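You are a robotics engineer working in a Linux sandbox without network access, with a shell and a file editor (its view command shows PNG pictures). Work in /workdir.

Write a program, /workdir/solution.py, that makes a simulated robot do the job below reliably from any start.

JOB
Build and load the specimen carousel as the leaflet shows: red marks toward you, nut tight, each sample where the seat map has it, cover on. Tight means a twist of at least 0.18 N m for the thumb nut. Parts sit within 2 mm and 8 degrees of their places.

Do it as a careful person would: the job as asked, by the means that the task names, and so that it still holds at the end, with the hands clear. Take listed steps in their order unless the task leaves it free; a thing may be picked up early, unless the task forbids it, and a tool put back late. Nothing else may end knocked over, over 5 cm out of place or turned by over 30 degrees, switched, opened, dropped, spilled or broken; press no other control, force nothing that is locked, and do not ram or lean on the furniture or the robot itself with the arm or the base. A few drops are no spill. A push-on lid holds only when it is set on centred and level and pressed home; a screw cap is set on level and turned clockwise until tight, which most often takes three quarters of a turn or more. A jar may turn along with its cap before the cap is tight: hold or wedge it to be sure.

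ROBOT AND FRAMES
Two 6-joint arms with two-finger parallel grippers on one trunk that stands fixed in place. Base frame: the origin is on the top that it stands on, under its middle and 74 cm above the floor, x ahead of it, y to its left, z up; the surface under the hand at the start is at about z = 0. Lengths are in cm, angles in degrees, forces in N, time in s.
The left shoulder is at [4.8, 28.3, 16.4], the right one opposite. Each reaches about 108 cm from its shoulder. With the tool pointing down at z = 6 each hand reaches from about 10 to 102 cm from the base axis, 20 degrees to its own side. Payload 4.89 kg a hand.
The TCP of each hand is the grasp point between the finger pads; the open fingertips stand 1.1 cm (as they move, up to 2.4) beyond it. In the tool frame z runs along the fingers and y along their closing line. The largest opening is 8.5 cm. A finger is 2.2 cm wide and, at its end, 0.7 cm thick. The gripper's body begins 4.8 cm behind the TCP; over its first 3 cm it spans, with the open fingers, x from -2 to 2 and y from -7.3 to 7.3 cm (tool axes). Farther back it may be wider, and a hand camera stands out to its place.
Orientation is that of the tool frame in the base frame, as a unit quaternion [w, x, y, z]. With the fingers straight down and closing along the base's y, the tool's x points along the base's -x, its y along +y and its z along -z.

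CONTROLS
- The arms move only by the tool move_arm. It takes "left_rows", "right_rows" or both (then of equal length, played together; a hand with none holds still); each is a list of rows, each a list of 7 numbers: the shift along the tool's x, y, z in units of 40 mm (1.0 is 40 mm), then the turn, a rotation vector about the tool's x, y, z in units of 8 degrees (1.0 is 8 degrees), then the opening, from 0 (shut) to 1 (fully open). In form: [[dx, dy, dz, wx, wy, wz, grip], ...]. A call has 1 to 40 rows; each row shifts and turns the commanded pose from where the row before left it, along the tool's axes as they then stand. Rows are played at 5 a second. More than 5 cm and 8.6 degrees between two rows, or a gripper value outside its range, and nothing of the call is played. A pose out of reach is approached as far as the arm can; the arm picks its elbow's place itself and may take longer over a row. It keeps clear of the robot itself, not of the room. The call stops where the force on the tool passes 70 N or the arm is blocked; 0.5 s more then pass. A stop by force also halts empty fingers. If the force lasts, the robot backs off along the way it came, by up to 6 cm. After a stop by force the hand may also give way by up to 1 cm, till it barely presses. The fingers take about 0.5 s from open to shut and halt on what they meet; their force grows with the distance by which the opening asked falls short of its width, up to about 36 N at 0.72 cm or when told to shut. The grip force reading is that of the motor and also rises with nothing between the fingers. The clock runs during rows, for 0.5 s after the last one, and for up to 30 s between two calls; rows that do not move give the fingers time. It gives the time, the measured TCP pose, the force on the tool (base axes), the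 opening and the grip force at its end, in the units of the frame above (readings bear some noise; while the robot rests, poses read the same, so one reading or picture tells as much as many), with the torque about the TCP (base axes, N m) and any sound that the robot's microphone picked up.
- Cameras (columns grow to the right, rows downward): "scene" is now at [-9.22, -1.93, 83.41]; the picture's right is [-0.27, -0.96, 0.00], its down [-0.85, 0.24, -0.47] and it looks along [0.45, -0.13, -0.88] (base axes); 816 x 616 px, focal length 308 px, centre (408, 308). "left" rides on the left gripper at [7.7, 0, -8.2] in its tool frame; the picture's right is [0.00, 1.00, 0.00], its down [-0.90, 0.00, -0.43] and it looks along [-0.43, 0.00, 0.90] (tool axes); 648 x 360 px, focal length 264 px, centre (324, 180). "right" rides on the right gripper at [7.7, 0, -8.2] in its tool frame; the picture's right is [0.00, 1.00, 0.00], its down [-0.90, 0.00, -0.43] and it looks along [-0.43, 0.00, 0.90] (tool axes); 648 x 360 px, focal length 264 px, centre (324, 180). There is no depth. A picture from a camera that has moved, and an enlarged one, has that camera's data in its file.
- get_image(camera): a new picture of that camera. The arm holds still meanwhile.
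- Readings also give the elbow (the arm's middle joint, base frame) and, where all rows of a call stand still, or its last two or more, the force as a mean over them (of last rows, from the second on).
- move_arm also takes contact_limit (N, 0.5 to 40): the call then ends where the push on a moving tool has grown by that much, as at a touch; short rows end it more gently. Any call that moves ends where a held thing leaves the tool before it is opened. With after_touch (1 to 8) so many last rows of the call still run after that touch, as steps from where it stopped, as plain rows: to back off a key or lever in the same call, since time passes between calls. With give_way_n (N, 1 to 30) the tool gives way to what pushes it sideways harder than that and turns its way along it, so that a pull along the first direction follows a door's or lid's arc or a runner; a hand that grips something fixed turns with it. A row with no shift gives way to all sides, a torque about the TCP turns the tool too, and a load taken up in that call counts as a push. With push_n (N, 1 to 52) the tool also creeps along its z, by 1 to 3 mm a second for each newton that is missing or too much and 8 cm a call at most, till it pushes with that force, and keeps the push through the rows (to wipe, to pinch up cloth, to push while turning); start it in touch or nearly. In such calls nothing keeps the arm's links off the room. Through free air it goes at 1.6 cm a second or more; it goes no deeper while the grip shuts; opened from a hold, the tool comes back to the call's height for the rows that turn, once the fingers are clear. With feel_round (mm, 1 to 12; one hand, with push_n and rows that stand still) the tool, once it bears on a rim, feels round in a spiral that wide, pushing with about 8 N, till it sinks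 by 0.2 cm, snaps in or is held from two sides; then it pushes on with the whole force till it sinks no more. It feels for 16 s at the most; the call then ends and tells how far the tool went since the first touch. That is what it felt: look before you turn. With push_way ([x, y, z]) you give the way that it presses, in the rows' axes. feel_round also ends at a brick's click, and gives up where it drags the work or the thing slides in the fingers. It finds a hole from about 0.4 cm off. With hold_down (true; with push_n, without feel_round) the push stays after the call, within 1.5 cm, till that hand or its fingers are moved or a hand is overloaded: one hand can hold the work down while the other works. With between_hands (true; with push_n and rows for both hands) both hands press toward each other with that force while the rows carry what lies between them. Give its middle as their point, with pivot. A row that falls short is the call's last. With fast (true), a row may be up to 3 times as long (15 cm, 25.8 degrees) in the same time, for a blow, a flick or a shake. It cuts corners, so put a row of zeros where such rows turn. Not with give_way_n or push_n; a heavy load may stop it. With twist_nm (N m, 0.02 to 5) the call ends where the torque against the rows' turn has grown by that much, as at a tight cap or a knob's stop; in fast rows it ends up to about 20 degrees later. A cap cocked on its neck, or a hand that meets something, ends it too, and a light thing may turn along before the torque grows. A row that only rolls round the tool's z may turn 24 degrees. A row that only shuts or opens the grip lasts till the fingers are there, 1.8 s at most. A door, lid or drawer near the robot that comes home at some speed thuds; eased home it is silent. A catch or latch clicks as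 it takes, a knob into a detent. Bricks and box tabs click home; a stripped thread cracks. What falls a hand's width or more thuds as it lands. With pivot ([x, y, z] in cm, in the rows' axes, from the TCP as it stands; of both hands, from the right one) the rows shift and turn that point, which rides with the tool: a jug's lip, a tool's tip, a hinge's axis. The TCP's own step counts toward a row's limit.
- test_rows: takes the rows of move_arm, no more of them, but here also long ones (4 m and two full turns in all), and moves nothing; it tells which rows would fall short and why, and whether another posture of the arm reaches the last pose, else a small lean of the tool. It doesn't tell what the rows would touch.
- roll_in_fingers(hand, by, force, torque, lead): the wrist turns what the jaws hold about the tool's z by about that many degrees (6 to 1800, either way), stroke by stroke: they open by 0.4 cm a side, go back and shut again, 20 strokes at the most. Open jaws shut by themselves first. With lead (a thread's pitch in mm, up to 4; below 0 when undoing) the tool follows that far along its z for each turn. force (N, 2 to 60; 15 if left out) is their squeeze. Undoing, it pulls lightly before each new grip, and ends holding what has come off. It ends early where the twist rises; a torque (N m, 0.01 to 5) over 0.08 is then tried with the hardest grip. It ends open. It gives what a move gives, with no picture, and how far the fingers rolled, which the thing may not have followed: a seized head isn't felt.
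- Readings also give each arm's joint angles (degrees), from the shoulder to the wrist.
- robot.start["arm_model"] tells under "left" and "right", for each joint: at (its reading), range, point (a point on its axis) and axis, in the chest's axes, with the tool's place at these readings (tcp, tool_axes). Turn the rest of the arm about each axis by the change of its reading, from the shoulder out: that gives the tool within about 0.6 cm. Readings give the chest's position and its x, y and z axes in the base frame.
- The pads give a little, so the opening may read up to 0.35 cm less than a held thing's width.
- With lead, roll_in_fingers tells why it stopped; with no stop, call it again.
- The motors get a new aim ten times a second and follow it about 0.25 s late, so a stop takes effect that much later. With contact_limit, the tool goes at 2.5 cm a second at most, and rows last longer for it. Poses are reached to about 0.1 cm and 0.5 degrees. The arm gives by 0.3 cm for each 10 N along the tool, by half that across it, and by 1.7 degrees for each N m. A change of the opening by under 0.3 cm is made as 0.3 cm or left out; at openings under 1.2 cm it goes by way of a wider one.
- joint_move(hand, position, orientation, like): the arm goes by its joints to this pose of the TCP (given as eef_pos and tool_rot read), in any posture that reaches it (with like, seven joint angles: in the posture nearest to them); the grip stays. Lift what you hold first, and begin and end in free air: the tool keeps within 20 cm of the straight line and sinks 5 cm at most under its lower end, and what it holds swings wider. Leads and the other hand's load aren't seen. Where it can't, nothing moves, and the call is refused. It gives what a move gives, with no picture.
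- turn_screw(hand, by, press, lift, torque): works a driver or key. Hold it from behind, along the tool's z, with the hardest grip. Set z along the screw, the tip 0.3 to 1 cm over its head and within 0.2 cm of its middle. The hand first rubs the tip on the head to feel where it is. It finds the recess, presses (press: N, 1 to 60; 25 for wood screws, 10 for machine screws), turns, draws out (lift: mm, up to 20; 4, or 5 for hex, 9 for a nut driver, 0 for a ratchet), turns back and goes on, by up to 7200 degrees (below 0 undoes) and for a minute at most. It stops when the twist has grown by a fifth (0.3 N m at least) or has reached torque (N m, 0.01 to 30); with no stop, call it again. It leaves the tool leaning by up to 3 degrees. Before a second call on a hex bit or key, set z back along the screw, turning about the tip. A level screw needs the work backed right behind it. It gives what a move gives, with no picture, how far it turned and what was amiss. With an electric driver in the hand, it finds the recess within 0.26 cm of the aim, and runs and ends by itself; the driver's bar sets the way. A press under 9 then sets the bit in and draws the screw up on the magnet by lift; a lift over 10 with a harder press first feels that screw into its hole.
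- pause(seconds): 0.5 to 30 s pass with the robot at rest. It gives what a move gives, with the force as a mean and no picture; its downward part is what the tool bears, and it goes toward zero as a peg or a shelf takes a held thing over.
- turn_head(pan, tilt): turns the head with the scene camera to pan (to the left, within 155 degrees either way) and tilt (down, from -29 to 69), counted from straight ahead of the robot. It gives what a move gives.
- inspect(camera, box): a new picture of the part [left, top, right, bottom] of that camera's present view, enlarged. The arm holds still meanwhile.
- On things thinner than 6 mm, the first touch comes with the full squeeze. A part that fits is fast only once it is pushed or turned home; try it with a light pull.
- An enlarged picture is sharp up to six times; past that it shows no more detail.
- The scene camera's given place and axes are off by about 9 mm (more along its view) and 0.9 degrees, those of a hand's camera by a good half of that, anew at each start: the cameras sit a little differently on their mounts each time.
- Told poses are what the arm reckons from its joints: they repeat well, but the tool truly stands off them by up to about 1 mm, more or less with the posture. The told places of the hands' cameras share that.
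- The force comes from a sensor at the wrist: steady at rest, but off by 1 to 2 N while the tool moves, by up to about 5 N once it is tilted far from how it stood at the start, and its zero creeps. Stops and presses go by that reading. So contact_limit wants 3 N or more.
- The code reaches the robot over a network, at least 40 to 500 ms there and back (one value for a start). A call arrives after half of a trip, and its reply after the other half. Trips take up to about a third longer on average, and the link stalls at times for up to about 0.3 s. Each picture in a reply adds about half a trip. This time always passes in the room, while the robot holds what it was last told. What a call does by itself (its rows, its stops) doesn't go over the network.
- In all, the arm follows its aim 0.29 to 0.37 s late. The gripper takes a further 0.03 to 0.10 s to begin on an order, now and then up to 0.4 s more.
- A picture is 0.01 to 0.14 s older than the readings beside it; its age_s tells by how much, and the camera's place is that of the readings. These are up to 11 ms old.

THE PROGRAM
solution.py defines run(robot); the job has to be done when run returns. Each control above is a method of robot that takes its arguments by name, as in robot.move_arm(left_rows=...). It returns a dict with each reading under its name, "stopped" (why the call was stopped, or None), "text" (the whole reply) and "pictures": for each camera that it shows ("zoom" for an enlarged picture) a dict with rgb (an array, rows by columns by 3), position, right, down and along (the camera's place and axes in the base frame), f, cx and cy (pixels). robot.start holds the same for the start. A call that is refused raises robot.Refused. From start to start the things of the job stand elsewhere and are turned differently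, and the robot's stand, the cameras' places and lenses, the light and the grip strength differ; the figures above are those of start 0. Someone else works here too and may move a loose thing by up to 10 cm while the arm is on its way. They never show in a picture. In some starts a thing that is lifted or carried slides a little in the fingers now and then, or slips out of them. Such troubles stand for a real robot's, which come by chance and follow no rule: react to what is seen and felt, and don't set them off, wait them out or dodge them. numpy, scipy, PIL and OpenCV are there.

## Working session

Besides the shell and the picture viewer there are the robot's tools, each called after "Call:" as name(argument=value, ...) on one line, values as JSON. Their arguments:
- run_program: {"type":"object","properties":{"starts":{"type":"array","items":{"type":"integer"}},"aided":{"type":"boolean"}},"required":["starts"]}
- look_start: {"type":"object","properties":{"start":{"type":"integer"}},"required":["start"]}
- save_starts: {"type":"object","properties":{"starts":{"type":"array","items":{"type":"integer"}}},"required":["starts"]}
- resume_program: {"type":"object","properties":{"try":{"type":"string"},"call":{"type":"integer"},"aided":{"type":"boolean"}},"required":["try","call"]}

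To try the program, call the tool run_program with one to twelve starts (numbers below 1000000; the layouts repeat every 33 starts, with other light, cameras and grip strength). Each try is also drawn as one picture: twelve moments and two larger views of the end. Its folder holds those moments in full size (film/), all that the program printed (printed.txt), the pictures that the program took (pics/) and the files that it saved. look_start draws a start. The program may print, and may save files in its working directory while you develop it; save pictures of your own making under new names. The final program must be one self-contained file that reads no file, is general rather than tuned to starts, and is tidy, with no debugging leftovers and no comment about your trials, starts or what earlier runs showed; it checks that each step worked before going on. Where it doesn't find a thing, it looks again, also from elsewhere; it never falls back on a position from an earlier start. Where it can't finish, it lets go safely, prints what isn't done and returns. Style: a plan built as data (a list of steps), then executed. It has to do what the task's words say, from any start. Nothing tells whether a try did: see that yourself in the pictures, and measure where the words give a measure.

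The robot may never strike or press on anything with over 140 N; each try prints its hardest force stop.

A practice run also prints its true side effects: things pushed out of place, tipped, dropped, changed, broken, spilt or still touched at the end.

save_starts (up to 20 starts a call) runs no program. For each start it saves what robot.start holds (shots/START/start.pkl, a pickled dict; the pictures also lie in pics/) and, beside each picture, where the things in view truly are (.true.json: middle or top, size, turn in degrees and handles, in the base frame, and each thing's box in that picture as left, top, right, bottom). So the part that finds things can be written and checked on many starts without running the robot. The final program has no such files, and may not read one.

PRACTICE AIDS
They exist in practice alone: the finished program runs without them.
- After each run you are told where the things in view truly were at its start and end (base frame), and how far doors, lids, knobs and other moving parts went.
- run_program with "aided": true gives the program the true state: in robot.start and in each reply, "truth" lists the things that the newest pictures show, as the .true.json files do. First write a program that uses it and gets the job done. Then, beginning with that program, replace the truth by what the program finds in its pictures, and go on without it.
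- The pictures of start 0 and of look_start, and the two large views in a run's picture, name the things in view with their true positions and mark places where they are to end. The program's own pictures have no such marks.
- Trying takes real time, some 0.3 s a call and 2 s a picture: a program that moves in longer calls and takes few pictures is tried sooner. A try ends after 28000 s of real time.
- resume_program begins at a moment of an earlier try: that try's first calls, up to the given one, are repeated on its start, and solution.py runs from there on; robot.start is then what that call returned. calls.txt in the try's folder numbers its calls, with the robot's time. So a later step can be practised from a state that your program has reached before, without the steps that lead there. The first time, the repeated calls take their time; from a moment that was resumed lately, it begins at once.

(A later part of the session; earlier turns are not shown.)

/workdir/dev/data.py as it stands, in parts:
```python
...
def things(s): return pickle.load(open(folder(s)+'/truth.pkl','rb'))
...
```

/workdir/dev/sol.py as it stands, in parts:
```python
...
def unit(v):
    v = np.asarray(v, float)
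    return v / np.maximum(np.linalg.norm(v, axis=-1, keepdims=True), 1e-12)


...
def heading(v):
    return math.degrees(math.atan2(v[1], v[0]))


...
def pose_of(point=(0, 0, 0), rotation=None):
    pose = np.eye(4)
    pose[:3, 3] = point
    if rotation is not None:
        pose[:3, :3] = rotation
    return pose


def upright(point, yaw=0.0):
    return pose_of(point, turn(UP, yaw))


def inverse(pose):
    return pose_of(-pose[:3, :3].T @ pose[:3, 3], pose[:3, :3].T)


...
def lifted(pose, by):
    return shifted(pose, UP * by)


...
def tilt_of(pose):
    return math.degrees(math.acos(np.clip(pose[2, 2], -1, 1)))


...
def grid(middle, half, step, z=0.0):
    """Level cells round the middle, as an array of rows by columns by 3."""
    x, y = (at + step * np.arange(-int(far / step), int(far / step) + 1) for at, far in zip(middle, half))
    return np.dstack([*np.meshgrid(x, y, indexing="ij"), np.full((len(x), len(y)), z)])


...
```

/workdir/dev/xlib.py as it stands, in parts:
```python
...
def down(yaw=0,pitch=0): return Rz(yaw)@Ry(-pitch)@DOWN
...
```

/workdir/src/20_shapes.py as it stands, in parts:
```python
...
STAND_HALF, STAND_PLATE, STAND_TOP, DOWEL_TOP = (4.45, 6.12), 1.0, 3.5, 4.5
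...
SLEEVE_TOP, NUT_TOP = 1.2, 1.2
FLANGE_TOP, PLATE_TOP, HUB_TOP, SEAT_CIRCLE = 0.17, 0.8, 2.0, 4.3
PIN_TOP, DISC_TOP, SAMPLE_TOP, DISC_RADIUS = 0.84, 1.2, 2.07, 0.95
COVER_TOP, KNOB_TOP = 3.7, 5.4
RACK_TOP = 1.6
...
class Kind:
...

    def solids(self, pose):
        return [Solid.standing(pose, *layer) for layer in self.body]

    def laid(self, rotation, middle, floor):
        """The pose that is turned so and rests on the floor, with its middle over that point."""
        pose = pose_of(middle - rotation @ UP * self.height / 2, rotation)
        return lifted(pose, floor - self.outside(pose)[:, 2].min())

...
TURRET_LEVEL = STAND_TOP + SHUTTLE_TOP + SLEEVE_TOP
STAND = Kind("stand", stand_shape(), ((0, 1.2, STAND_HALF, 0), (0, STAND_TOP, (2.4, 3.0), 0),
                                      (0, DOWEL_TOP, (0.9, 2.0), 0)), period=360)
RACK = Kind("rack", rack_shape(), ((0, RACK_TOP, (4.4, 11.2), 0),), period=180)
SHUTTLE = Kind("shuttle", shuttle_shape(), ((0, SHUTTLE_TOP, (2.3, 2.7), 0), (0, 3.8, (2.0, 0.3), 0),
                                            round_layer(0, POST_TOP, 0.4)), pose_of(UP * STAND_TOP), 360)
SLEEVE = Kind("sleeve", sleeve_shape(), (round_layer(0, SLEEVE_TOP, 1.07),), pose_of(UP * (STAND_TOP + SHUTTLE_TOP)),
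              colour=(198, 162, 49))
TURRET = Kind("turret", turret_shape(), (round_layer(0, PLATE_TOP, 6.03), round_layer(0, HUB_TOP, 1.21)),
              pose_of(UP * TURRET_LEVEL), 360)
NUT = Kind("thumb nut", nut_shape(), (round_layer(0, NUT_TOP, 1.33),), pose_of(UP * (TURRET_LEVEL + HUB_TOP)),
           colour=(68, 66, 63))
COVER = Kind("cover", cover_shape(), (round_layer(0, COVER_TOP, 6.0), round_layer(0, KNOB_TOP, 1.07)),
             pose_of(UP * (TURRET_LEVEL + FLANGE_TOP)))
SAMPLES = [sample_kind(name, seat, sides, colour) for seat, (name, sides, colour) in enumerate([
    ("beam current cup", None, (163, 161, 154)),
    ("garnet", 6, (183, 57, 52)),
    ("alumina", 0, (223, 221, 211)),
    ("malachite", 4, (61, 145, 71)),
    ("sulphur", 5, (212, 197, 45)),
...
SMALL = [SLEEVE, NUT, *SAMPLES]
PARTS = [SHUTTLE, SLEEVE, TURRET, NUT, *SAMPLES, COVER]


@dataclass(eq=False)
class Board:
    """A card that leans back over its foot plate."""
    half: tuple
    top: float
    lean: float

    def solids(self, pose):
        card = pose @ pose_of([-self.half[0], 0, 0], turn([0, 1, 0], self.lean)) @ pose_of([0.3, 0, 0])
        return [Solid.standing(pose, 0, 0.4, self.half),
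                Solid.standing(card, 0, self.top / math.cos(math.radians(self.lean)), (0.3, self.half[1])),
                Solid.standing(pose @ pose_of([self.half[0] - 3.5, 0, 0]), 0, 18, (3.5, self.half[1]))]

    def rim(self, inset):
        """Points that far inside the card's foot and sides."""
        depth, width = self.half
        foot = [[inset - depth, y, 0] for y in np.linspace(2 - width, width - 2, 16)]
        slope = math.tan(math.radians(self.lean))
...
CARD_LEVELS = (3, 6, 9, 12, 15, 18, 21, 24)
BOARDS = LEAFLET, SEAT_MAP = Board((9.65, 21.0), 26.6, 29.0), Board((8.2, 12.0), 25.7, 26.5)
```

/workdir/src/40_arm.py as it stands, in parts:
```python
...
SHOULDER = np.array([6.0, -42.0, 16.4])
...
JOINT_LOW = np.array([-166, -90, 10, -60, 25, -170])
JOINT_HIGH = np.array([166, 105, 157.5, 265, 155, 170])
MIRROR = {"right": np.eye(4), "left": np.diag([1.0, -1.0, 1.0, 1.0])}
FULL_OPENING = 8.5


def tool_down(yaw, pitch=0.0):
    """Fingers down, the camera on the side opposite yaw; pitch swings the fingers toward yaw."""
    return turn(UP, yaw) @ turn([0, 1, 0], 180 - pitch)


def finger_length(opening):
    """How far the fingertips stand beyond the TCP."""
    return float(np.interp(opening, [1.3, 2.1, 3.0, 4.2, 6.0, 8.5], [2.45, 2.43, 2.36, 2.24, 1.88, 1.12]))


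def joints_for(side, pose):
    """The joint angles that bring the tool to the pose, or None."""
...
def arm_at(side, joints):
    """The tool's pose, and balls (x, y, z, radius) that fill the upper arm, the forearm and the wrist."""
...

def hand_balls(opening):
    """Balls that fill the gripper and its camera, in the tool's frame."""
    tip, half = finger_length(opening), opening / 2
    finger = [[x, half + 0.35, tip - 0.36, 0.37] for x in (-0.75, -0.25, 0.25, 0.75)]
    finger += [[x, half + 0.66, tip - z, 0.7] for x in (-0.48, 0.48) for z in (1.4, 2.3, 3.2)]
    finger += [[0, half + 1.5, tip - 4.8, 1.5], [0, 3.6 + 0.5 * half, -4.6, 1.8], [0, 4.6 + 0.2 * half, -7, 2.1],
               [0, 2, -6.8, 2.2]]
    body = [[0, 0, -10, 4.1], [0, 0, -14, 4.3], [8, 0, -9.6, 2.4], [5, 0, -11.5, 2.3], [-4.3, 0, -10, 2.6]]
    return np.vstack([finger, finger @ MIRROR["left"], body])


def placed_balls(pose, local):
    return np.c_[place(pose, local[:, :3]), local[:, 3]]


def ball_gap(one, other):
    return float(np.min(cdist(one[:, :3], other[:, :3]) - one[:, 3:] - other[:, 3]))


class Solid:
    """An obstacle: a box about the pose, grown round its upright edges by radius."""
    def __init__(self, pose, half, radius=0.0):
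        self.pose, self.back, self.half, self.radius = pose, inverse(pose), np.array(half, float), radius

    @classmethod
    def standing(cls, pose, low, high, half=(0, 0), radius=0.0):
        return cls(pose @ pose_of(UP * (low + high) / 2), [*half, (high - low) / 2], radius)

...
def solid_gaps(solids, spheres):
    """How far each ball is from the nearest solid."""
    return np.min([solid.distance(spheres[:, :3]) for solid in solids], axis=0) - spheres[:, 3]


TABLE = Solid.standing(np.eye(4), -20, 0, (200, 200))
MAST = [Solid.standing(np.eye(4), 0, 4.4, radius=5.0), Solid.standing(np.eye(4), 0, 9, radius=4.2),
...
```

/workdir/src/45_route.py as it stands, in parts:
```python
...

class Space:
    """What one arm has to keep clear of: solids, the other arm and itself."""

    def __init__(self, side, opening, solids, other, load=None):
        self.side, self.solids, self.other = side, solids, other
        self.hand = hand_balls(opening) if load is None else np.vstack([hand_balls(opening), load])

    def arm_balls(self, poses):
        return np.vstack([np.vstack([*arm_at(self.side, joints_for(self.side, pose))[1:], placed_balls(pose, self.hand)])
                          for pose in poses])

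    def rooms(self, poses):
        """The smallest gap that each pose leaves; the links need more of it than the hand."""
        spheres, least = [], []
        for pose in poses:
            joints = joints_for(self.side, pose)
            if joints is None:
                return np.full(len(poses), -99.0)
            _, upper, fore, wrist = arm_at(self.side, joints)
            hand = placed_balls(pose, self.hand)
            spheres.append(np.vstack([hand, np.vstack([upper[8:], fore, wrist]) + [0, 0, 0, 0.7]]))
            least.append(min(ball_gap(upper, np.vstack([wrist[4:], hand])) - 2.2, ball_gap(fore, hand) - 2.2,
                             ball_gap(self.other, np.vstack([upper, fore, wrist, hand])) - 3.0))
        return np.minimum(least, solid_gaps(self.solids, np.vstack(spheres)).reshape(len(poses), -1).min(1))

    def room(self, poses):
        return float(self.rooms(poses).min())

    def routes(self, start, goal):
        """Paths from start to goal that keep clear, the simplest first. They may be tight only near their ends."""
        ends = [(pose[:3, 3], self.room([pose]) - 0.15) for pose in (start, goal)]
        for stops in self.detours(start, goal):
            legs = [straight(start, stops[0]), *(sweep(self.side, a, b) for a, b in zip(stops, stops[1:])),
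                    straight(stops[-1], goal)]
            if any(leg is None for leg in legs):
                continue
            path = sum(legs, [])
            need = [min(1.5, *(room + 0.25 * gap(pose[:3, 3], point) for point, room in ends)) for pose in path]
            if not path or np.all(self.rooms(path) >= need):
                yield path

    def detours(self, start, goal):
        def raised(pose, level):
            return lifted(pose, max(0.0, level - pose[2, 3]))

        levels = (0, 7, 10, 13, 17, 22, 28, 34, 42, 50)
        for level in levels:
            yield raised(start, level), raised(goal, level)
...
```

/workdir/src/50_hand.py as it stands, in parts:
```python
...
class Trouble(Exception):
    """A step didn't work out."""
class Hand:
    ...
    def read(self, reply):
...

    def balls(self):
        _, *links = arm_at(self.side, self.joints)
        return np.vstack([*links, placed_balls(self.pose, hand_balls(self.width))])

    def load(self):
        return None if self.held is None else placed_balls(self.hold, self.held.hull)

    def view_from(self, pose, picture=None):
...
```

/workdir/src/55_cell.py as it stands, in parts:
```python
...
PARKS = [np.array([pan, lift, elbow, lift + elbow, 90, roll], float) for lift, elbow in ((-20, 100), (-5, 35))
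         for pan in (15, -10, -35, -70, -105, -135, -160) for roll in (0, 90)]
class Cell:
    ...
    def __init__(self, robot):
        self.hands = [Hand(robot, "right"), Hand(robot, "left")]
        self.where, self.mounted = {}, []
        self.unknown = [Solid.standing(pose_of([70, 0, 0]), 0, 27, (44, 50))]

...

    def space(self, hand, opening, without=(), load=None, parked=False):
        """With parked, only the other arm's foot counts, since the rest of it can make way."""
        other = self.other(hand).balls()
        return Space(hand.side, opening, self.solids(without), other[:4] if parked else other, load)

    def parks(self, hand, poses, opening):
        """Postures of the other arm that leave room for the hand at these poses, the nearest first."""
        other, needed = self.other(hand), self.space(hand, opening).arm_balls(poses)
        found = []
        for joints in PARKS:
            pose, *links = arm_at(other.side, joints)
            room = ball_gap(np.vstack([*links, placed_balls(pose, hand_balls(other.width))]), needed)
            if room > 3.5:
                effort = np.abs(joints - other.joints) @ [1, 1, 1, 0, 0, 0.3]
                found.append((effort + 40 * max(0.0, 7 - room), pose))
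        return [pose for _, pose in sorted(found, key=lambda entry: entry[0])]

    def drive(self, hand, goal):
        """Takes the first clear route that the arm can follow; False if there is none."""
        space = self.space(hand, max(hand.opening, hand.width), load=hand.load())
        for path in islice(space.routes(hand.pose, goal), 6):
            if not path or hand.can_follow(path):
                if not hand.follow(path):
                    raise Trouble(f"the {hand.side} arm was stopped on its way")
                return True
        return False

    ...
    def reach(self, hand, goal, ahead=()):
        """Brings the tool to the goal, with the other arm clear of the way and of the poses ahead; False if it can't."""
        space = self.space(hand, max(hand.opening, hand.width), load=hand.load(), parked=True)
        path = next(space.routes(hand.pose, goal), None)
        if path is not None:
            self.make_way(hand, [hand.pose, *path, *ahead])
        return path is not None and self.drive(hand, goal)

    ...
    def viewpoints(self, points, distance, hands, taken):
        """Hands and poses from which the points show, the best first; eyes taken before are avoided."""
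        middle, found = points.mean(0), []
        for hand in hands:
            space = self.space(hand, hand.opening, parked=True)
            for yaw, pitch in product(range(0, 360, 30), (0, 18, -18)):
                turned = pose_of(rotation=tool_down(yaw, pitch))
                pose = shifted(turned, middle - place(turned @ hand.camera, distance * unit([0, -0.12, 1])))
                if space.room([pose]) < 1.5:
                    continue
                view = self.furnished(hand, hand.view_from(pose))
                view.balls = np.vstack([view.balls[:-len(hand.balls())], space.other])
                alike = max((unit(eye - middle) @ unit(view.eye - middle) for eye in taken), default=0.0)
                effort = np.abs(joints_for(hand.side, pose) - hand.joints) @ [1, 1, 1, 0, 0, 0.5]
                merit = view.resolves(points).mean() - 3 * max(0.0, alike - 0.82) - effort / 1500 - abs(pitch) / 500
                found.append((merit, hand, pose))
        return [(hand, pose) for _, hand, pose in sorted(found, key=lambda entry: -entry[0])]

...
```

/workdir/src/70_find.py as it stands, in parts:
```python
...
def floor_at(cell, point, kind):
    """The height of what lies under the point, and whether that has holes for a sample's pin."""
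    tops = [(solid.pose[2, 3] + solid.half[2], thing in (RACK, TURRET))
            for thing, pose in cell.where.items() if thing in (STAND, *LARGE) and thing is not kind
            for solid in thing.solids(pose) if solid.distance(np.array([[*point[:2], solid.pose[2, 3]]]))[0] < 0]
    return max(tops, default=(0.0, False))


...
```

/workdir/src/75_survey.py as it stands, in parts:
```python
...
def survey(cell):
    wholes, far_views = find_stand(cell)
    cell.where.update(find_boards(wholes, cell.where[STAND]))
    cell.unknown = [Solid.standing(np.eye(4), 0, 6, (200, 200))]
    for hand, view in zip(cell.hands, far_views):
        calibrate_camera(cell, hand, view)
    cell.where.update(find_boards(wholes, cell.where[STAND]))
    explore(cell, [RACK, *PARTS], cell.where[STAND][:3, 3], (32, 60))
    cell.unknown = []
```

```bash
cd /workdir; cp -r src /tmp/src_ctx4; python3 - <<'E'
import re
def sub(f,a,b,n=1):
    s=open(f).read(); assert s.count(a)>=1,(f,a); open(f,'w').write(s.replace(a,b) if n==0 else s.replace(a,b,n))
# --- arm: fingers and body apart
s=open('src/40_arm.py').read()
i=s.index('def hand_balls'); j=s.index('def placed_balls')
s=s[:i]+'''def finger_balls(opening):
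    """Balls that fill both fingers, in the tool's frame."""
    tip, half = finger_length(opening), opening / 2
    finger = [[x, half + out, tip, 0] for x in (-1.1, 1.1) for out in (0, 0.68)]
    finger += [[x, half + 0.35, tip - 0.37, 0.37] for x in (-0.75, -0.25, 0.25, 0.75)]
    finger += [[x, half + 0.66, tip - z, 0.7] for x in (-0.42, 0.42) for z in (1.3, 2.2, 3.1)]
    finger += [[0, half + 1.5, tip - 4.8, 1.5], [0, 3.6 + 0.5 * half, -4.6, 1.8]]
    return np.vstack([finger, finger @ MIRROR["left"]])


def hand_balls(opening):
    return np.vstack([finger_balls(opening), GRIPPER_BODY])


'''+s[j:]
s=s.replace('FULL_OPENING = 8.5\n','''FULL_OPENING = 8.5
GRIPPER_BODY = np.array([[0, 0, -10, 4.1], [0, 0, -14, 4.3], [8, 0, -9.6, 2.4], [5, 0, -11.5, 2.3], [-4.3, 0, -10, 2.6],
                         *([0, y, -7, 2.2] for y in (-5.1, -2, 2, 5.1))])
''')
s=s.replace('''np.array(half, float), radius

''','''np.array(half, float), radius
        self.top = pose[2, 3] + np.abs(pose[2, :3]) @ self.half + radius * math.hypot(*pose[2, :2])

''')
s=s.replace('''TABLE = Solid''','''def clearances(solids, poses, local):
    """The gap that the balls leave at each pose. Solids that lie wholly below them don't count."""
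    poses = np.array(poses)
    points = np.einsum("nij,mj->nmi", poses[:, :3, :3], local[:, :3]) + poses[:, None, :3, 3]
    lowest, least = np.min(points[..., 2] - local[:, 3], 1), np.full(len(poses), 3.0)
    reach = np.max(np.linalg.norm(local[:, :3], axis=1) + local[:, 3])
    for solid in solids:
        near = (solid.top > lowest - 0.1) & (solid.distance(poses[:, :3, 3]) < reach + 3)
        if near.any():
            gaps = solid.distance(points[near].reshape(-1, 3)).reshape(near.sum(), -1) - local[:, 3]
            least[near] = np.minimum(least[near], gaps.min(1))
    return least


TABLE = Solid''')
open('src/40_arm.py','w').write(s)
# --- route
s=open('src/45_route.py').read()
i=s.index('class Space'); j=s.index('    def routes')
s=s[:i]+'''class Space:
    """What one arm has to keep clear of: solids, the other arm and itself. The bulk is what it bears, as balls."""

    def __init__(self, side, bulk, solids, other):
        self.side, self.bulk, self.solids, self.other = side, bulk, solids, other

    def arm_balls(self, poses):
        postures = [(pose, joints_for(self.side, pose)) for pose in poses]
        return np.vstack([placed_balls(pose, self.bulk) for pose in poses]
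                         + [link for _, joints in postures if joints is not None for link in arm_at(self.side, joints)[1:]])

    def rooms(self, poses):
        """The smallest gap that each pose leaves; the links need more of it than the hand."""
        spheres, least = [], np.full(len(poses), -np.inf)
        for index, pose in enumerate(poses):
            joints = joints_for(self.side, pose)
            if joints is not None:
                _, upper, fore, wrist = arm_at(self.side, joints)
                hand = placed_balls(pose, self.bulk)
                spheres.append(np.vstack([hand, np.vstack([upper[8:], fore, wrist]) + [0, 0, 0, 0.7]]))
                least[index] = min(ball_gap(upper, np.vstack([wrist[4:], hand])) - 2.2, ball_gap(fore, hand) - 2.2,
                                   ball_gap(self.other, np.vstack([upper, fore, wrist, hand])) - 3.0)
        if spheres:
            reached = np.isfinite(least)
            gaps = solid_gaps(self.solids, np.vstack(spheres)).reshape(len(spheres), -1)
            least[reached] = np.minimum(least[reached], gaps.min(1))
        return least

    def room(self, poses):
        return float(self.rooms(poses).min())

'''+s[j:]
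s=s.replace('''        def raised(pose, level):
            return lifted(pose, max(0.0, level - pose[2, 3]))

        levels = (0, 7, 10, 13, 17, 22, 28, 34, 42, 50)
''','''        def raised(pose, level):
            return lifted(pose, max(0.0, level - np.min(place(pose, self.bulk[:, :3])[:, 2] - self.bulk[:, 3])))

        levels = (6, 8.5, 11, 14, 19, 25, 31, 39, 47)
''')
open('src/45_route.py','w').write(s)
# --- hand
sub('src/50_hand.py','''    def balls(self):
        _, *links = arm_at(self.side, self.joints)
        return np.vstack([*links, placed_balls(self.pose, hand_balls(self.width))])

    def load(self):
        return None if self.held is None else placed_balls(self.hold, self.held.hull)
''','''    def bulk(self):
        """The gripper and what it holds, as balls in the tool's frame."""
        load = [] if self.held is None else [placed_balls(self.hold, self.held.hull)]
        return np.vstack([hand_balls(max(self.opening, self.width)), *load])

    def balls(self):
        _, *links = arm_at(self.side, self.joints)
        return np.vstack([*links, placed_balls(self.pose, self.bulk())])
''')
s=open('src/55_cell.py').read()
i=s.index('    def space'); j=s.index('        for joints in PARKS')
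s=s[:i]+'''    def space(self, hand, bulk=None, without=(), parked=False):
        """With parked, only the other arm's foot counts, since the rest of it can make way."""
        other = self.other(hand).balls()
        return Space(hand.side, hand.bulk() if bulk is None else bulk, self.solids(without), other[:4] if parked else other)

    def parks(self, other, needed):
        """Poses at which the other arm is clear of the needed balls, the nearest first."""
        found = []
'''+s[j:]
s=s.replace('''        space = self.space(hand, max(hand.opening, hand.width), load=hand.load())
        for path in islice(space.routes(hand.pose, goal), 6):''','''        for path in islice(self.space(hand).routes(hand.pose, goal), 6):''')
s=s.replace('''        other = self.other(hand)
        if ball_gap(other.balls(), self.space(hand, hand.opening).arm_balls(poses)) < 6:
            any(self.drive(other, pose) for pose in self.parks(hand, poses, hand.opening)[:5])''','''        other, needed = self.other(hand), self.space(hand).arm_balls(poses)
        if ball_gap(other.balls(), needed) < 6:
            any(self.drive(other, pose) for pose in self.parks(other, needed)[:5])''')
s=s.replace('''        space = self.space(hand, max(hand.opening, hand.width), load=hand.load(), parked=True)
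        path = next(space.routes(hand.pose, goal), None)''','''        path = next(self.space(hand, parked=True).routes(hand.pose, goal), None)''')
s=s.replace('self.space(hand, hand.opening, parked=True)','self.space(hand, parked=True)')
open('src/55_cell.py','w').write(s)
sub('src/70_find.py','(solid.pose[2, 3] + solid.half[2], thing','(solid.top, thing')
E
cat > src/80_moves.py <<'E'
# ---------------------------------------------------------------- choosing a move

SPARE_TO_PICK, SPARE_TO_LET_GO = 1.1, 0.6
HOVER, STEEPEST_LEAN, HIGHEST_DROP = 5.0, 44.0, 0.42
SIGHT_LINE = np.array([[7.7 * share, 0, 1.5 - (9.7 + HOVER) * share, 0.7] for share in np.linspace(0.15, 0.9, 9)])
RACK_HOLES = [(x, 4.5 * y, RACK_TOP - PIN_TOP) for x in (-2.3, 2.3) for y in range(-2, 3)]


@dataclass(eq=False)
class Grip:
    tool: np.ndarray     # the tool's pose in the part's frame
    width: float
    pitch: float         # how far the tool leans from the part's axis
    cost: float = 0.0

    def fingers(self, spare):
        return np.vstack([finger_balls(self.width), finger_balls(self.width + spare)])


@dataclass(eq=False)
class Place:
    pose: np.ndarray
    floor: float         # the level that the fingertips can't pass
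    onto: Kind = None    # what takes the part up; None for the table
    cost: float = 0.0


@dataclass(eq=False)
class Move:
    hand: Hand
    kind: Kind
    grip: Grip
    place: Place


def backed(tool, by):
    return tool @ pose_of([0, 0, -by])


def lean_of(tool):
    return 180 - tilt_of(tool)


def pinch(level, yaw, pitch, width, deeper=0.0, aside=0.0, cost=0.0):
    """The grip whose fingertips reach so much deeper than the level on the part's axis."""
    rotation = tool_down(yaw, pitch)
    point = UP * level + rotation @ [aside, 0, deeper - finger_length(width)]
    return Grip(pose_of(point, rotation), width, pitch, cost + abs(aside) / 2)


def grips(kind, pose):
    """The grips that may serve for the part as it lies."""
    fit, tilt, uphill = FITS[kind], tilt_of(pose), heading(pose[2, :2])
    width, yaws = fit.width, uphill + np.arange(0, 360, 15)
    if tilt > 65:
        return [pinch(fit.level, yaw, sign * (tilt - lean), width, 0.2, aside, abs(lean - 33) / 30)
                for yaw in yaws for sign in (-1, 1) for lean in (24, 33, 41) for aside in (-0.25, 0, 0.25)]
    if kind.is_sample:
        return [pinch(fit.level, yaw, 0, width, deeper, 0, cost) for yaw in uphill + np.arange(0, 360, 6)
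                for deeper, cost in ((0.35, 0.0), (0.1, 0.5))] + [
            pinch(fit.level, yaw, pitch, width, 0.2, aside, 0.6 + abs(pitch) / 20)
            for yaw in yaws for pitch in (0, -12, 12, -24, 24, -33, 33) for aside in (-0.5, 0, 0.5)]
    widths = {0: 5.4, 90: 4.6, 180: 5.4, 270: 4.6} if kind is SHUTTLE else dict.fromkeys(yaws, width)
    return [pinch(fit.lowest + 0.22 + math.sin(math.radians(abs(pitch))), yaw, pitch, width, cost=abs(pitch) / 15)
            for yaw, width in widths.items() for pitch in (0, -12, 12, -24, 24)]


def joint_travel(first, last):
    return float(np.abs(first - last) @ [1, 1, 1, 0.3, 0.3, 0.5])


def arm_costs(space, *stages):
    """How awkward it is for the arm to pass through the stages, each a list of poses; infinite where it can't."""
    room = np.min([space.rooms(poses) for poses in stages], 0)
    costs = np.where(room > 0.4, np.maximum(0, 2.5 - room) / 2, np.inf)
    for index in np.flatnonzero(np.isfinite(costs)):
        joints = joints_for(space.side, stages[0][index])
        slack = np.minimum(joints - JOINT_LOW, JOINT_HIGH - joints)
        costs[index] += np.maximum(0, 1 - slack / [10, 10, 8, 15, 15, 25]).sum()
    return costs


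def picks(cell, kind, without=(), beside=()):
    """The ways to take the part, as triples of a cost, a hand and a grip, the best first."""
    pose = cell.where[kind]
    solids = cell.solids([kind, *without]) + list(beside)
    options = [grip for grip in grips(kind, pose) if lean_of(pose @ grip.tool) < STEEPEST_LEAN]
    found = []
    for width in {grip.width for grip in options}:
        group = [grip for grip in options if grip.width == width]
        tools = np.array([pose @ grip.tool for grip in group])
        fingers = group[0].fingers(SPARE_TO_PICK)
        room = np.min([clearances(solids, backed(tools, by), fingers) for by in (0, 1.5, 3, HOVER)], 0)
        group, tools, room = list(compress(group, room > 0.12)), tools[room > 0.12], room[room > 0.12]
        if not group:
            continue
        low_view = np.maximum(0, 0.75 - tools[:, 2, :3] @ unit([7.7, 0, -10.5 - HOVER]))
        costs = [grip.cost for grip in group] + 1.5 * np.maximum(0, 0.9 - room) + 5 * low_view
        costs += np.clip(0.2 - clearances(solids, tools, SIGHT_LINE), 0, 1.5)
        for hand in cell.hands:
            space = Space(hand.side, GRIPPER_BODY, solids, cell.other(hand).balls()[:4])
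            totals = costs + arm_costs(space, tools, backed(tools, HOVER))
            found += [(total + joint_travel(hand.joints, joints_for(hand.side, tool)) / 600, hand, grip)
                      for total, tool, grip in zip(totals, tools, group) if np.isfinite(total)]
    return sorted(((cost + cell.doubt(), hand, grip) for cost, hand, grip in found), key=lambda entry: entry[0])


def drop_of(place, grip):
    """How far above its place the part still is when the fingertips reach the floor."""
    fingers = placed_balls(place.pose @ grip.tool, finger_balls(grip.width))
    return max(0.0, place.floor - np.min(fingers[:, 2] - fingers[:, 3]))


def best_place(cell, hand, kind, grip, places, start, without=()):
    """The cost of the best of the places for this grip, and that place."""
    places = [place for place in places if lean_of(place.pose @ grip.tool) < STEEPEST_LEAN]
    drops = np.array([drop_of(place, grip) for place in places])
    if not places or drops.min() > HIGHEST_DROP:
        return np.inf, None
    solids = cell.solids([kind, *without])
    tools = np.array([lifted(place.pose @ grip.tool, drop + 0.12) for place, drop in zip(places, drops)])
    room = clearances(solids, tools, grip.fingers(SPARE_TO_LET_GO))
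    costs = [place.cost for place in places] + 4 * np.maximum(0, 0.45 - room) + 3 * np.maximum(0, drops - 0.2)
    order = []
    for index in np.flatnonzero((room > 0.1) & (drops <= HIGHEST_DROP)):
        joints = joints_for(hand.side, tools[index])
        if joints is not None:
            order.append((costs[index] + joint_travel(start, joints) / 600, index))
    space = Space(hand.side, GRIPPER_BODY, solids, cell.other(hand).balls()[:4])
    best = np.inf, None
    for cost, index in sorted(order):
        if cost > best[0] - 0.1:
            break
        tool = tools[index]
        turns = [tool @ upright((0, 0, 0), roll) for roll in (-60, 60) if kind is NUT and places[index].onto]
        cost += arm_costs(space, [tool], [lookout(kind, places[index], tool)], *zip(turns))[0]
        best = min(best, (cost, places[index]), key=lambda entry: entry[0])
    return best


def lookout(kind, place, tool):
    """Where the hand looks at its load and at the place before it sets the load down."""
    fit = FITS[kind]
    return lifted(tool, fit.above) @ pose_of([-fit.aside, 0, 0]) if place.onto else lifted(tool, 2)


def best_move(cell, kind, places_for, without=()):
    """The cheapest way to bring the part to one of the places that its grip allows, or None."""
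    least, move = np.inf, None
    for cost, hand, grip in picks(cell, kind, without):
        if cost > least - 0.25:
            break
        start = joints_for(hand.side, cell.where[kind] @ grip.tool)
        more, place = best_place(cell, hand, kind, grip, places_for(grip), start, without)
        if cost + more < least:
            least, move = cost + more, Move(hand, kind, grip, place)
    return move


def spun(pose, period):
    return [pose @ upright((0, 0, 0), spin) for spin in np.arange(0, 360, period or 15)]


def seats(cell, kind):
    """For a grip, the part's places on the carousel."""
    onto = FITS[kind].onto
    seat = cell.where[onto] @ inverse(onto.seat) @ kind.seat
    places = [Place(pose, seat[2, 3] + PIN_TOP * kind.is_sample, onto) for pose in spun(seat, kind.period)]
    return lambda grip: [] if abs(grip.pitch) > (12 if kind.is_sample else 30) else places


def free_spots(cell, kind, around):
    """Costs and points of clear places on the table, away from the stand."""
    stand = cell.where[STAND]
    points = grid(place(stand, [3, 2.5, 0]), (18, 36), 2, 1.0).reshape(-1, 3)
    tall = [solid for solid in cell.solids([kind]) if solid.top > 0] + [Solid.standing(stand, 0, 9, radius=9)]
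    room = np.minimum(solid_gaps(tall, np.c_[points, np.full(len(points), kind.radius)]),
                      cdist(points[:, :2], SHOULDER[:2] * [[1, 1], [1, -1]]).min(1) - 18 - kind.radius)
    costs = np.where(room > 1.2, 0.25 * np.maximum(0, 8 - room) + cdist(points, [around])[:, 0] / 60, np.inf)
    found = []
    while len(found) < 6 and np.isfinite(costs.min()):
        point = points[costs.argmin()]
        found.append((costs.min(), point))
        costs[np.linalg.norm(points - point, axis=1) < 7] = np.inf
    return found


def layings(kind, grip, lean, spots):
    return [Place(kind.laid(tool_down(yaw, lean) @ grip.tool[:3, :3].T, point, 0.0), 0.0, None, cost)
            for cost, point in spots for yaw in range(0, 360, 30)]


def asides(cell, kind, around):
    """For a grip, the places where the part can wait: samples in the rack, or a step nearer to upright on the table."""
    spots, holes = free_spots(cell, kind, around), []
    others = [solid for other in PARTS if other in cell.where for solid in other.solids(cell.where[other])]
    for hole in RACK_HOLES if kind.is_sample and RACK in cell.where else ():
        pose = cell.where[RACK] @ pose_of(hole)
        room = solid_gaps(others + [TABLE], np.array([[*kind.middle(pose) + [0, 0, 0.5], 0]]))[0]
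        if room > 2 and gap(pose[:3, 3], cell.where[STAND][:3, 3]) > 12:
            cost = gap(pose[:3, 3], cell.where[STAND][:3, 3]) / 40
            holes += [Place(turned, pose[2, 3] + PIN_TOP, RACK, cost) for turned in spun(pose, 30)]

    def places_for(grip):
        pitch = abs(grip.pitch)
        if kind.is_sample and pitch < 40:
            return holes
        rest = (0 if pitch < 40 else 15) if not kind.is_sample else 43 if pitch < 100 else 110
        return layings(kind, grip, math.copysign(pitch - rest, grip.pitch), spots)

    return places_for


def move_aside(cell, kind):
    """A move that sets the part aside, or first a loose part that hems it in."""
    middle = kind.middle(cell.where[kind])
    near = sorted((other for other in cell.loose() if other is not kind),
                  key=lambda other: gap(other.middle(cell.where[other]), middle) - other.radius)
    for count in range(6):
        move = best_move(cell, kind, asides(cell, kind, middle), near[:count])
        if move and count:
            other = near[count - 1]
            move = best_move(cell, other, asides(cell, other, 2 * other.middle(cell.where[other]) - middle))
        if move:
            return move
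    raise Trouble(f"no way to grip the {kind.name}")


def move_toward_seat(cell, kind):
    return best_move(cell, kind, seats(cell, kind)) or move_aside(cell, kind)


def would_be_covered(cell, kind):
    """Whether the loaded turret would keep the hands from the part."""
    stand = cell.where[STAND]
    distance = gap(kind.middle(cell.where[kind]), stand[:3, 3]) - TURRET.radius - kind.radius
    if not 1 < distance < 12:
        return distance <= 1
    carousel = Solid.standing(stand, TURRET_LEVEL, NUT.seat[2, 3] + NUT_TOP, radius=TURRET.radius)
    before, after = (min((cost for cost, *_ in picks(cell, kind, cell.loose(), beside)), default=9.0)
                     for beside in ((), [carousel]))
    return after > before + 0.8
E
rm src/60_grips.py
python3 - <<'E'
def sub(f,a,b):
    s=open(f).read(); assert s.count(a)==1,(f,a); open(f,'w').write(s.replace(a,b))
f='/workdir/src/20_shapes.py'
sub(f,'''PARTS = [SHUTTLE, SLEEVE, TURRET, NUT, *SAMPLES, COVER]
''','''PARTS = [SHUTTLE, SLEEVE, TURRET, NUT, *SAMPLES, COVER]


@dataclass
class Fit:
    """How a part is held and how it goes on."""
    width: float     # between the fingers
    lowest: float    # the level on the part that the fingertips stay above
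    level: float     # where it is pinched when it lies on its side
    onto: Kind       # the part whose picture tells where the seat is
    entry: float     # the height above the seat at which it begins to engage
    above: float     # the height from which the hand looks at the seat
    aside: float     # how far the hand draws its load out of the way for that


FITS = {SHUTTLE: Fit(5.4, 0.08, 0.7, STAND, 1.0, 2.4, 5), SLEEVE: Fit(2.14, 0, 0.6, SHUTTLE, 4.1, 5.3, 0),
        TURRET: Fit(2.42, PLATE_TOP, 1.4, SHUTTLE, 2.9, 4.3, 7), NUT: Fit(2.6, 0, 0.6, TURRET, 0.9, 2.1, 0),
        COVER: Fit(2.14, COVER_TOP, 4.5, TURRET, 0.7, 4.5, 7),
        **{kind: Fit(2 * DISC_RADIUS, 0, (PIN_TOP + DISC_TOP) / 2, TURRET, PIN_TOP, 2.3, 0) for kind in SAMPLES}}
''')
sub(f,'(0, DOWEL_TOP, (0.9, 2.0), 0)), period=360)','(0, DOWEL_TOP, (0.9, 2.0), 0)), np.eye(4), 360)')
sub(f,'''BOARDS = LEAFLET, SEAT_MAP = Board((9.65, 21.0), 26.6, 29.0), Board((8.2, 12.0), 25.7, 26.5)''','''BOARDS = LEAFLET, SEAT_MAP = Board((9.65, 21.0), 26.6, 29.0), Board((8.2, 12.0), 25.7, 26.5)
FAR_LEAFLET = upright((53.1, 0, 0), 180)    # a second copy, for readers on the other side, in the stand's frame''')
f='/workdir/src/55_cell.py'
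sub(f,'''        self.where, self.mounted = {}, []
''','''        self.where, self.mounted, self.last_seen = {}, [], {}
        self.dice, self.setbacks = np.random.default_rng(0), 0
''')
sub(f,'''    def solids(self''','''    def loose(self):
        return [kind for kind in PARTS if kind in self.where and kind not in self.mounted]

    def doubt(self):
        """A random cost that grows with the setbacks in a step, so that no failed choice is made for ever."""
        return 0.4 * self.setbacks * self.dice.random()

    def solids(self''')
sub('/workdir/src/75_survey.py','    cell.unknown = []','    cell.unknown = LEAFLET.solids(cell.where[STAND] @ FAR_LEAFLET)')
sub('/workdir/src/75_survey.py','cell.unknown = [Solid.standing(np.eye(4), 0, 6, (200, 200))]','cell.unknown = [Solid.standing(np.eye(4), 0, 6, (200, 200)), *LEAFLET.solids(cell.where[STAND] @ FAR_LEAFLET)]')
E
ls runs/021_start6 | grep near; cat dev/chk.py; python3 - <<'E'
import sys; sys.path.insert(0,'/workdir/dev')
from data import *
for s in (6,7,9,10,16,18,20,22,23,24,26,29,31,11):
    for t in things(s).values():
        if t['tilt']>5: print(s,t)
E
```

```text
near_beam_0.pkl
near_beam_0.png
near_beam_1.pkl
near_beam_1.png
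from data import *
for d in sorted(glob.glob(f'/workdir/runs/{sys.argv[1]}_start*')):
    s=int(d.split('start')[1])%33; W=pickle.load(open(d+'/where.pkl','rb')); bad=[]; E=[]
    for n,t in things(s).items():
        k=kind_of(t)
        if k is None:
            nm=t['name']
            if nm=='leaflet' and gap(t['centre'],CAL[s,'left'][1][:3,3])>45: continue
            p=W[nm]; e=gap(p[:3,3],t['centre']); y=wrap(yaw_of(p)-t['yaw']-90,180)
            if e>1 or abs(y)>3: bad.append(f'{nm} {e:.1f} {y:.0f}')
            continue
        if k.name not in W: bad.append('MISSING '+k.name); continue
        p=W[k.name]; e=np.linalg.norm(k.middle(p)-t['centre']); E.append(e); y=wrap(yaw_of(p)-t['yaw']-90,k.period) if k in LARGE and k.period else 0
        if e>.35 or abs(tilt_of(p)-t['tilt'])>8 or abs(y)>3: bad.append(f"{k.name} {(k.middle(p)-t['centre']).round(1)} tilt {tilt_of(p):.0f}/{t['tilt']} yaw {y:.0f}")
    print(d[-7:],'views',len(glob.glob(d+'/w*.png')),'zooms',len(glob.glob(d+'/z*.png')),len(glob.glob(d+'/b*.png')),'med %.2f'%np.median(E),bad,open(d+'/printed.txt').read().strip().replace('\n','|')[-200:])
6 {'name': 'beam current cup', 'centre': [27.1, 8.7, 0.9], 'size': [1.9, 1.9, 2.0], 'yaw': -167.0, 'tilt': 102, 'foot_top_z': [-0.6, 2.4]}
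7 {'name': 'rhodonite sample', 'centre': [34.4, 29.2, 0.9], 'size': [1.9, 1.9, 2.0], 'yaw': 65.0, 'tilt': 112, 'foot_top_z': [-0.7, 2.6]}
9 {'name': 'beam current cup', 'centre': [23.0, 4.7, 1.0], 'size': [1.9, 1.9, 2.0], 'yaw': -78.0, 'tilt': 180, 'foot_top_z': [0.0, 2.1]}
10 {'name': 'graphite sample', 'centre': [19.9, -0.5, 0.8], 'size': [1.9, 1.9, 2.0], 'yaw': -168.0, 'tilt': 41, 'foot_top_z': [-0.7, 2.3]}
16 {'name': 'alumina sample', 'centre': [27.6, -9.9, 1.0], 'size': [1.9, 1.9, 2.0], 'yaw': -42.0, 'tilt': 103, 'foot_top_z': [-0.2, 2.1]}
18 {'name': 'carnelian sample', 'centre': [19.6, 16.2, 0.9], 'size': [1.9, 1.9, 2.0], 'yaw': -70.0, 'tilt': 112, 'foot_top_z': [-0.7, 2.6]}
20 {'name': 'garnet sample', 'centre': [4.6, 8.2, 0.8], 'size': [1.9, 1.9, 2.0], 'yaw': 94.0, 'tilt': 43, 'foot_top_z': [-0.7, 2.4]}
20 {'name': 'alumina sample', 'centre': [32.3, -19.5, 0.8], 'size': [1.9, 1.9, 2.0], 'yaw': -60.0, 'tilt': 41, 'foot_top_z': [-0.8, 2.5]}
22 {'name': 'carnelian sample', 'centre': [27.6, 3.0, 0.9], 'size': [1.9, 1.9, 2.0], 'yaw': -171.0, 'tilt': 111, 'foot_top_z': [-0.7, 2.6]}
23 {'name': 'sulphur sample', 'centre': [33.8, 16.8, 0.8], 'size': [1.9, 1.9, 2.0], 'yaw': 120.0, 'tilt': 41, 'foot_top_z': [-0.8, 2.5]}
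23 {'name': 'carnelian sample', 'centre': [21.9, 2.7, 0.8], 'size': [1.9, 1.9, 2.0], 'yaw': 27.0, 'tilt': 41, 'foot_top_z': [-0.8, 2.5]}
24 {'name': 'fluorite sample', 'centre': [35.0, -6.8, 0.9], 'size': [1.9, 1.9, 2.0], 'yaw': -159.0, 'tilt': 104, 'foot_top_z': [-0.6, 2.5]}
26 {'name': 'fluorite sample', 'centre': [18.4, 8.9, 1.0], 'size': [1.9, 1.9, 2.0], 'yaw': 97.0, 'tilt': 180, 'foot_top_z': [0.0, 2.1]}
29 {'name': 'graphite sample', 'centre': [22.0, -20.7, 0.9], 'size': [1.9, 1.9, 2.0], 'yaw': 148.0, 'tilt': 102, 'foot_top_z': [-0.4, 2.2]}
31 {'name': 'rhodonite sample', 'centre': [16.6, -9.0, 0.9], 'size': [1.9, 1.9, 2.0], 'yaw': -150.0, 'tilt': 112, 'foot_top_z': [-0.7, 2.6]}
11 {'name': 'fluorite sample', 'centre': [18.3, 3.4, 1.0], 'size': [1.9, 1.9, 2.0], 'yaw': 76.0, 'tilt': 180, 'foot_top_z': [0.0, 2.1]}
```

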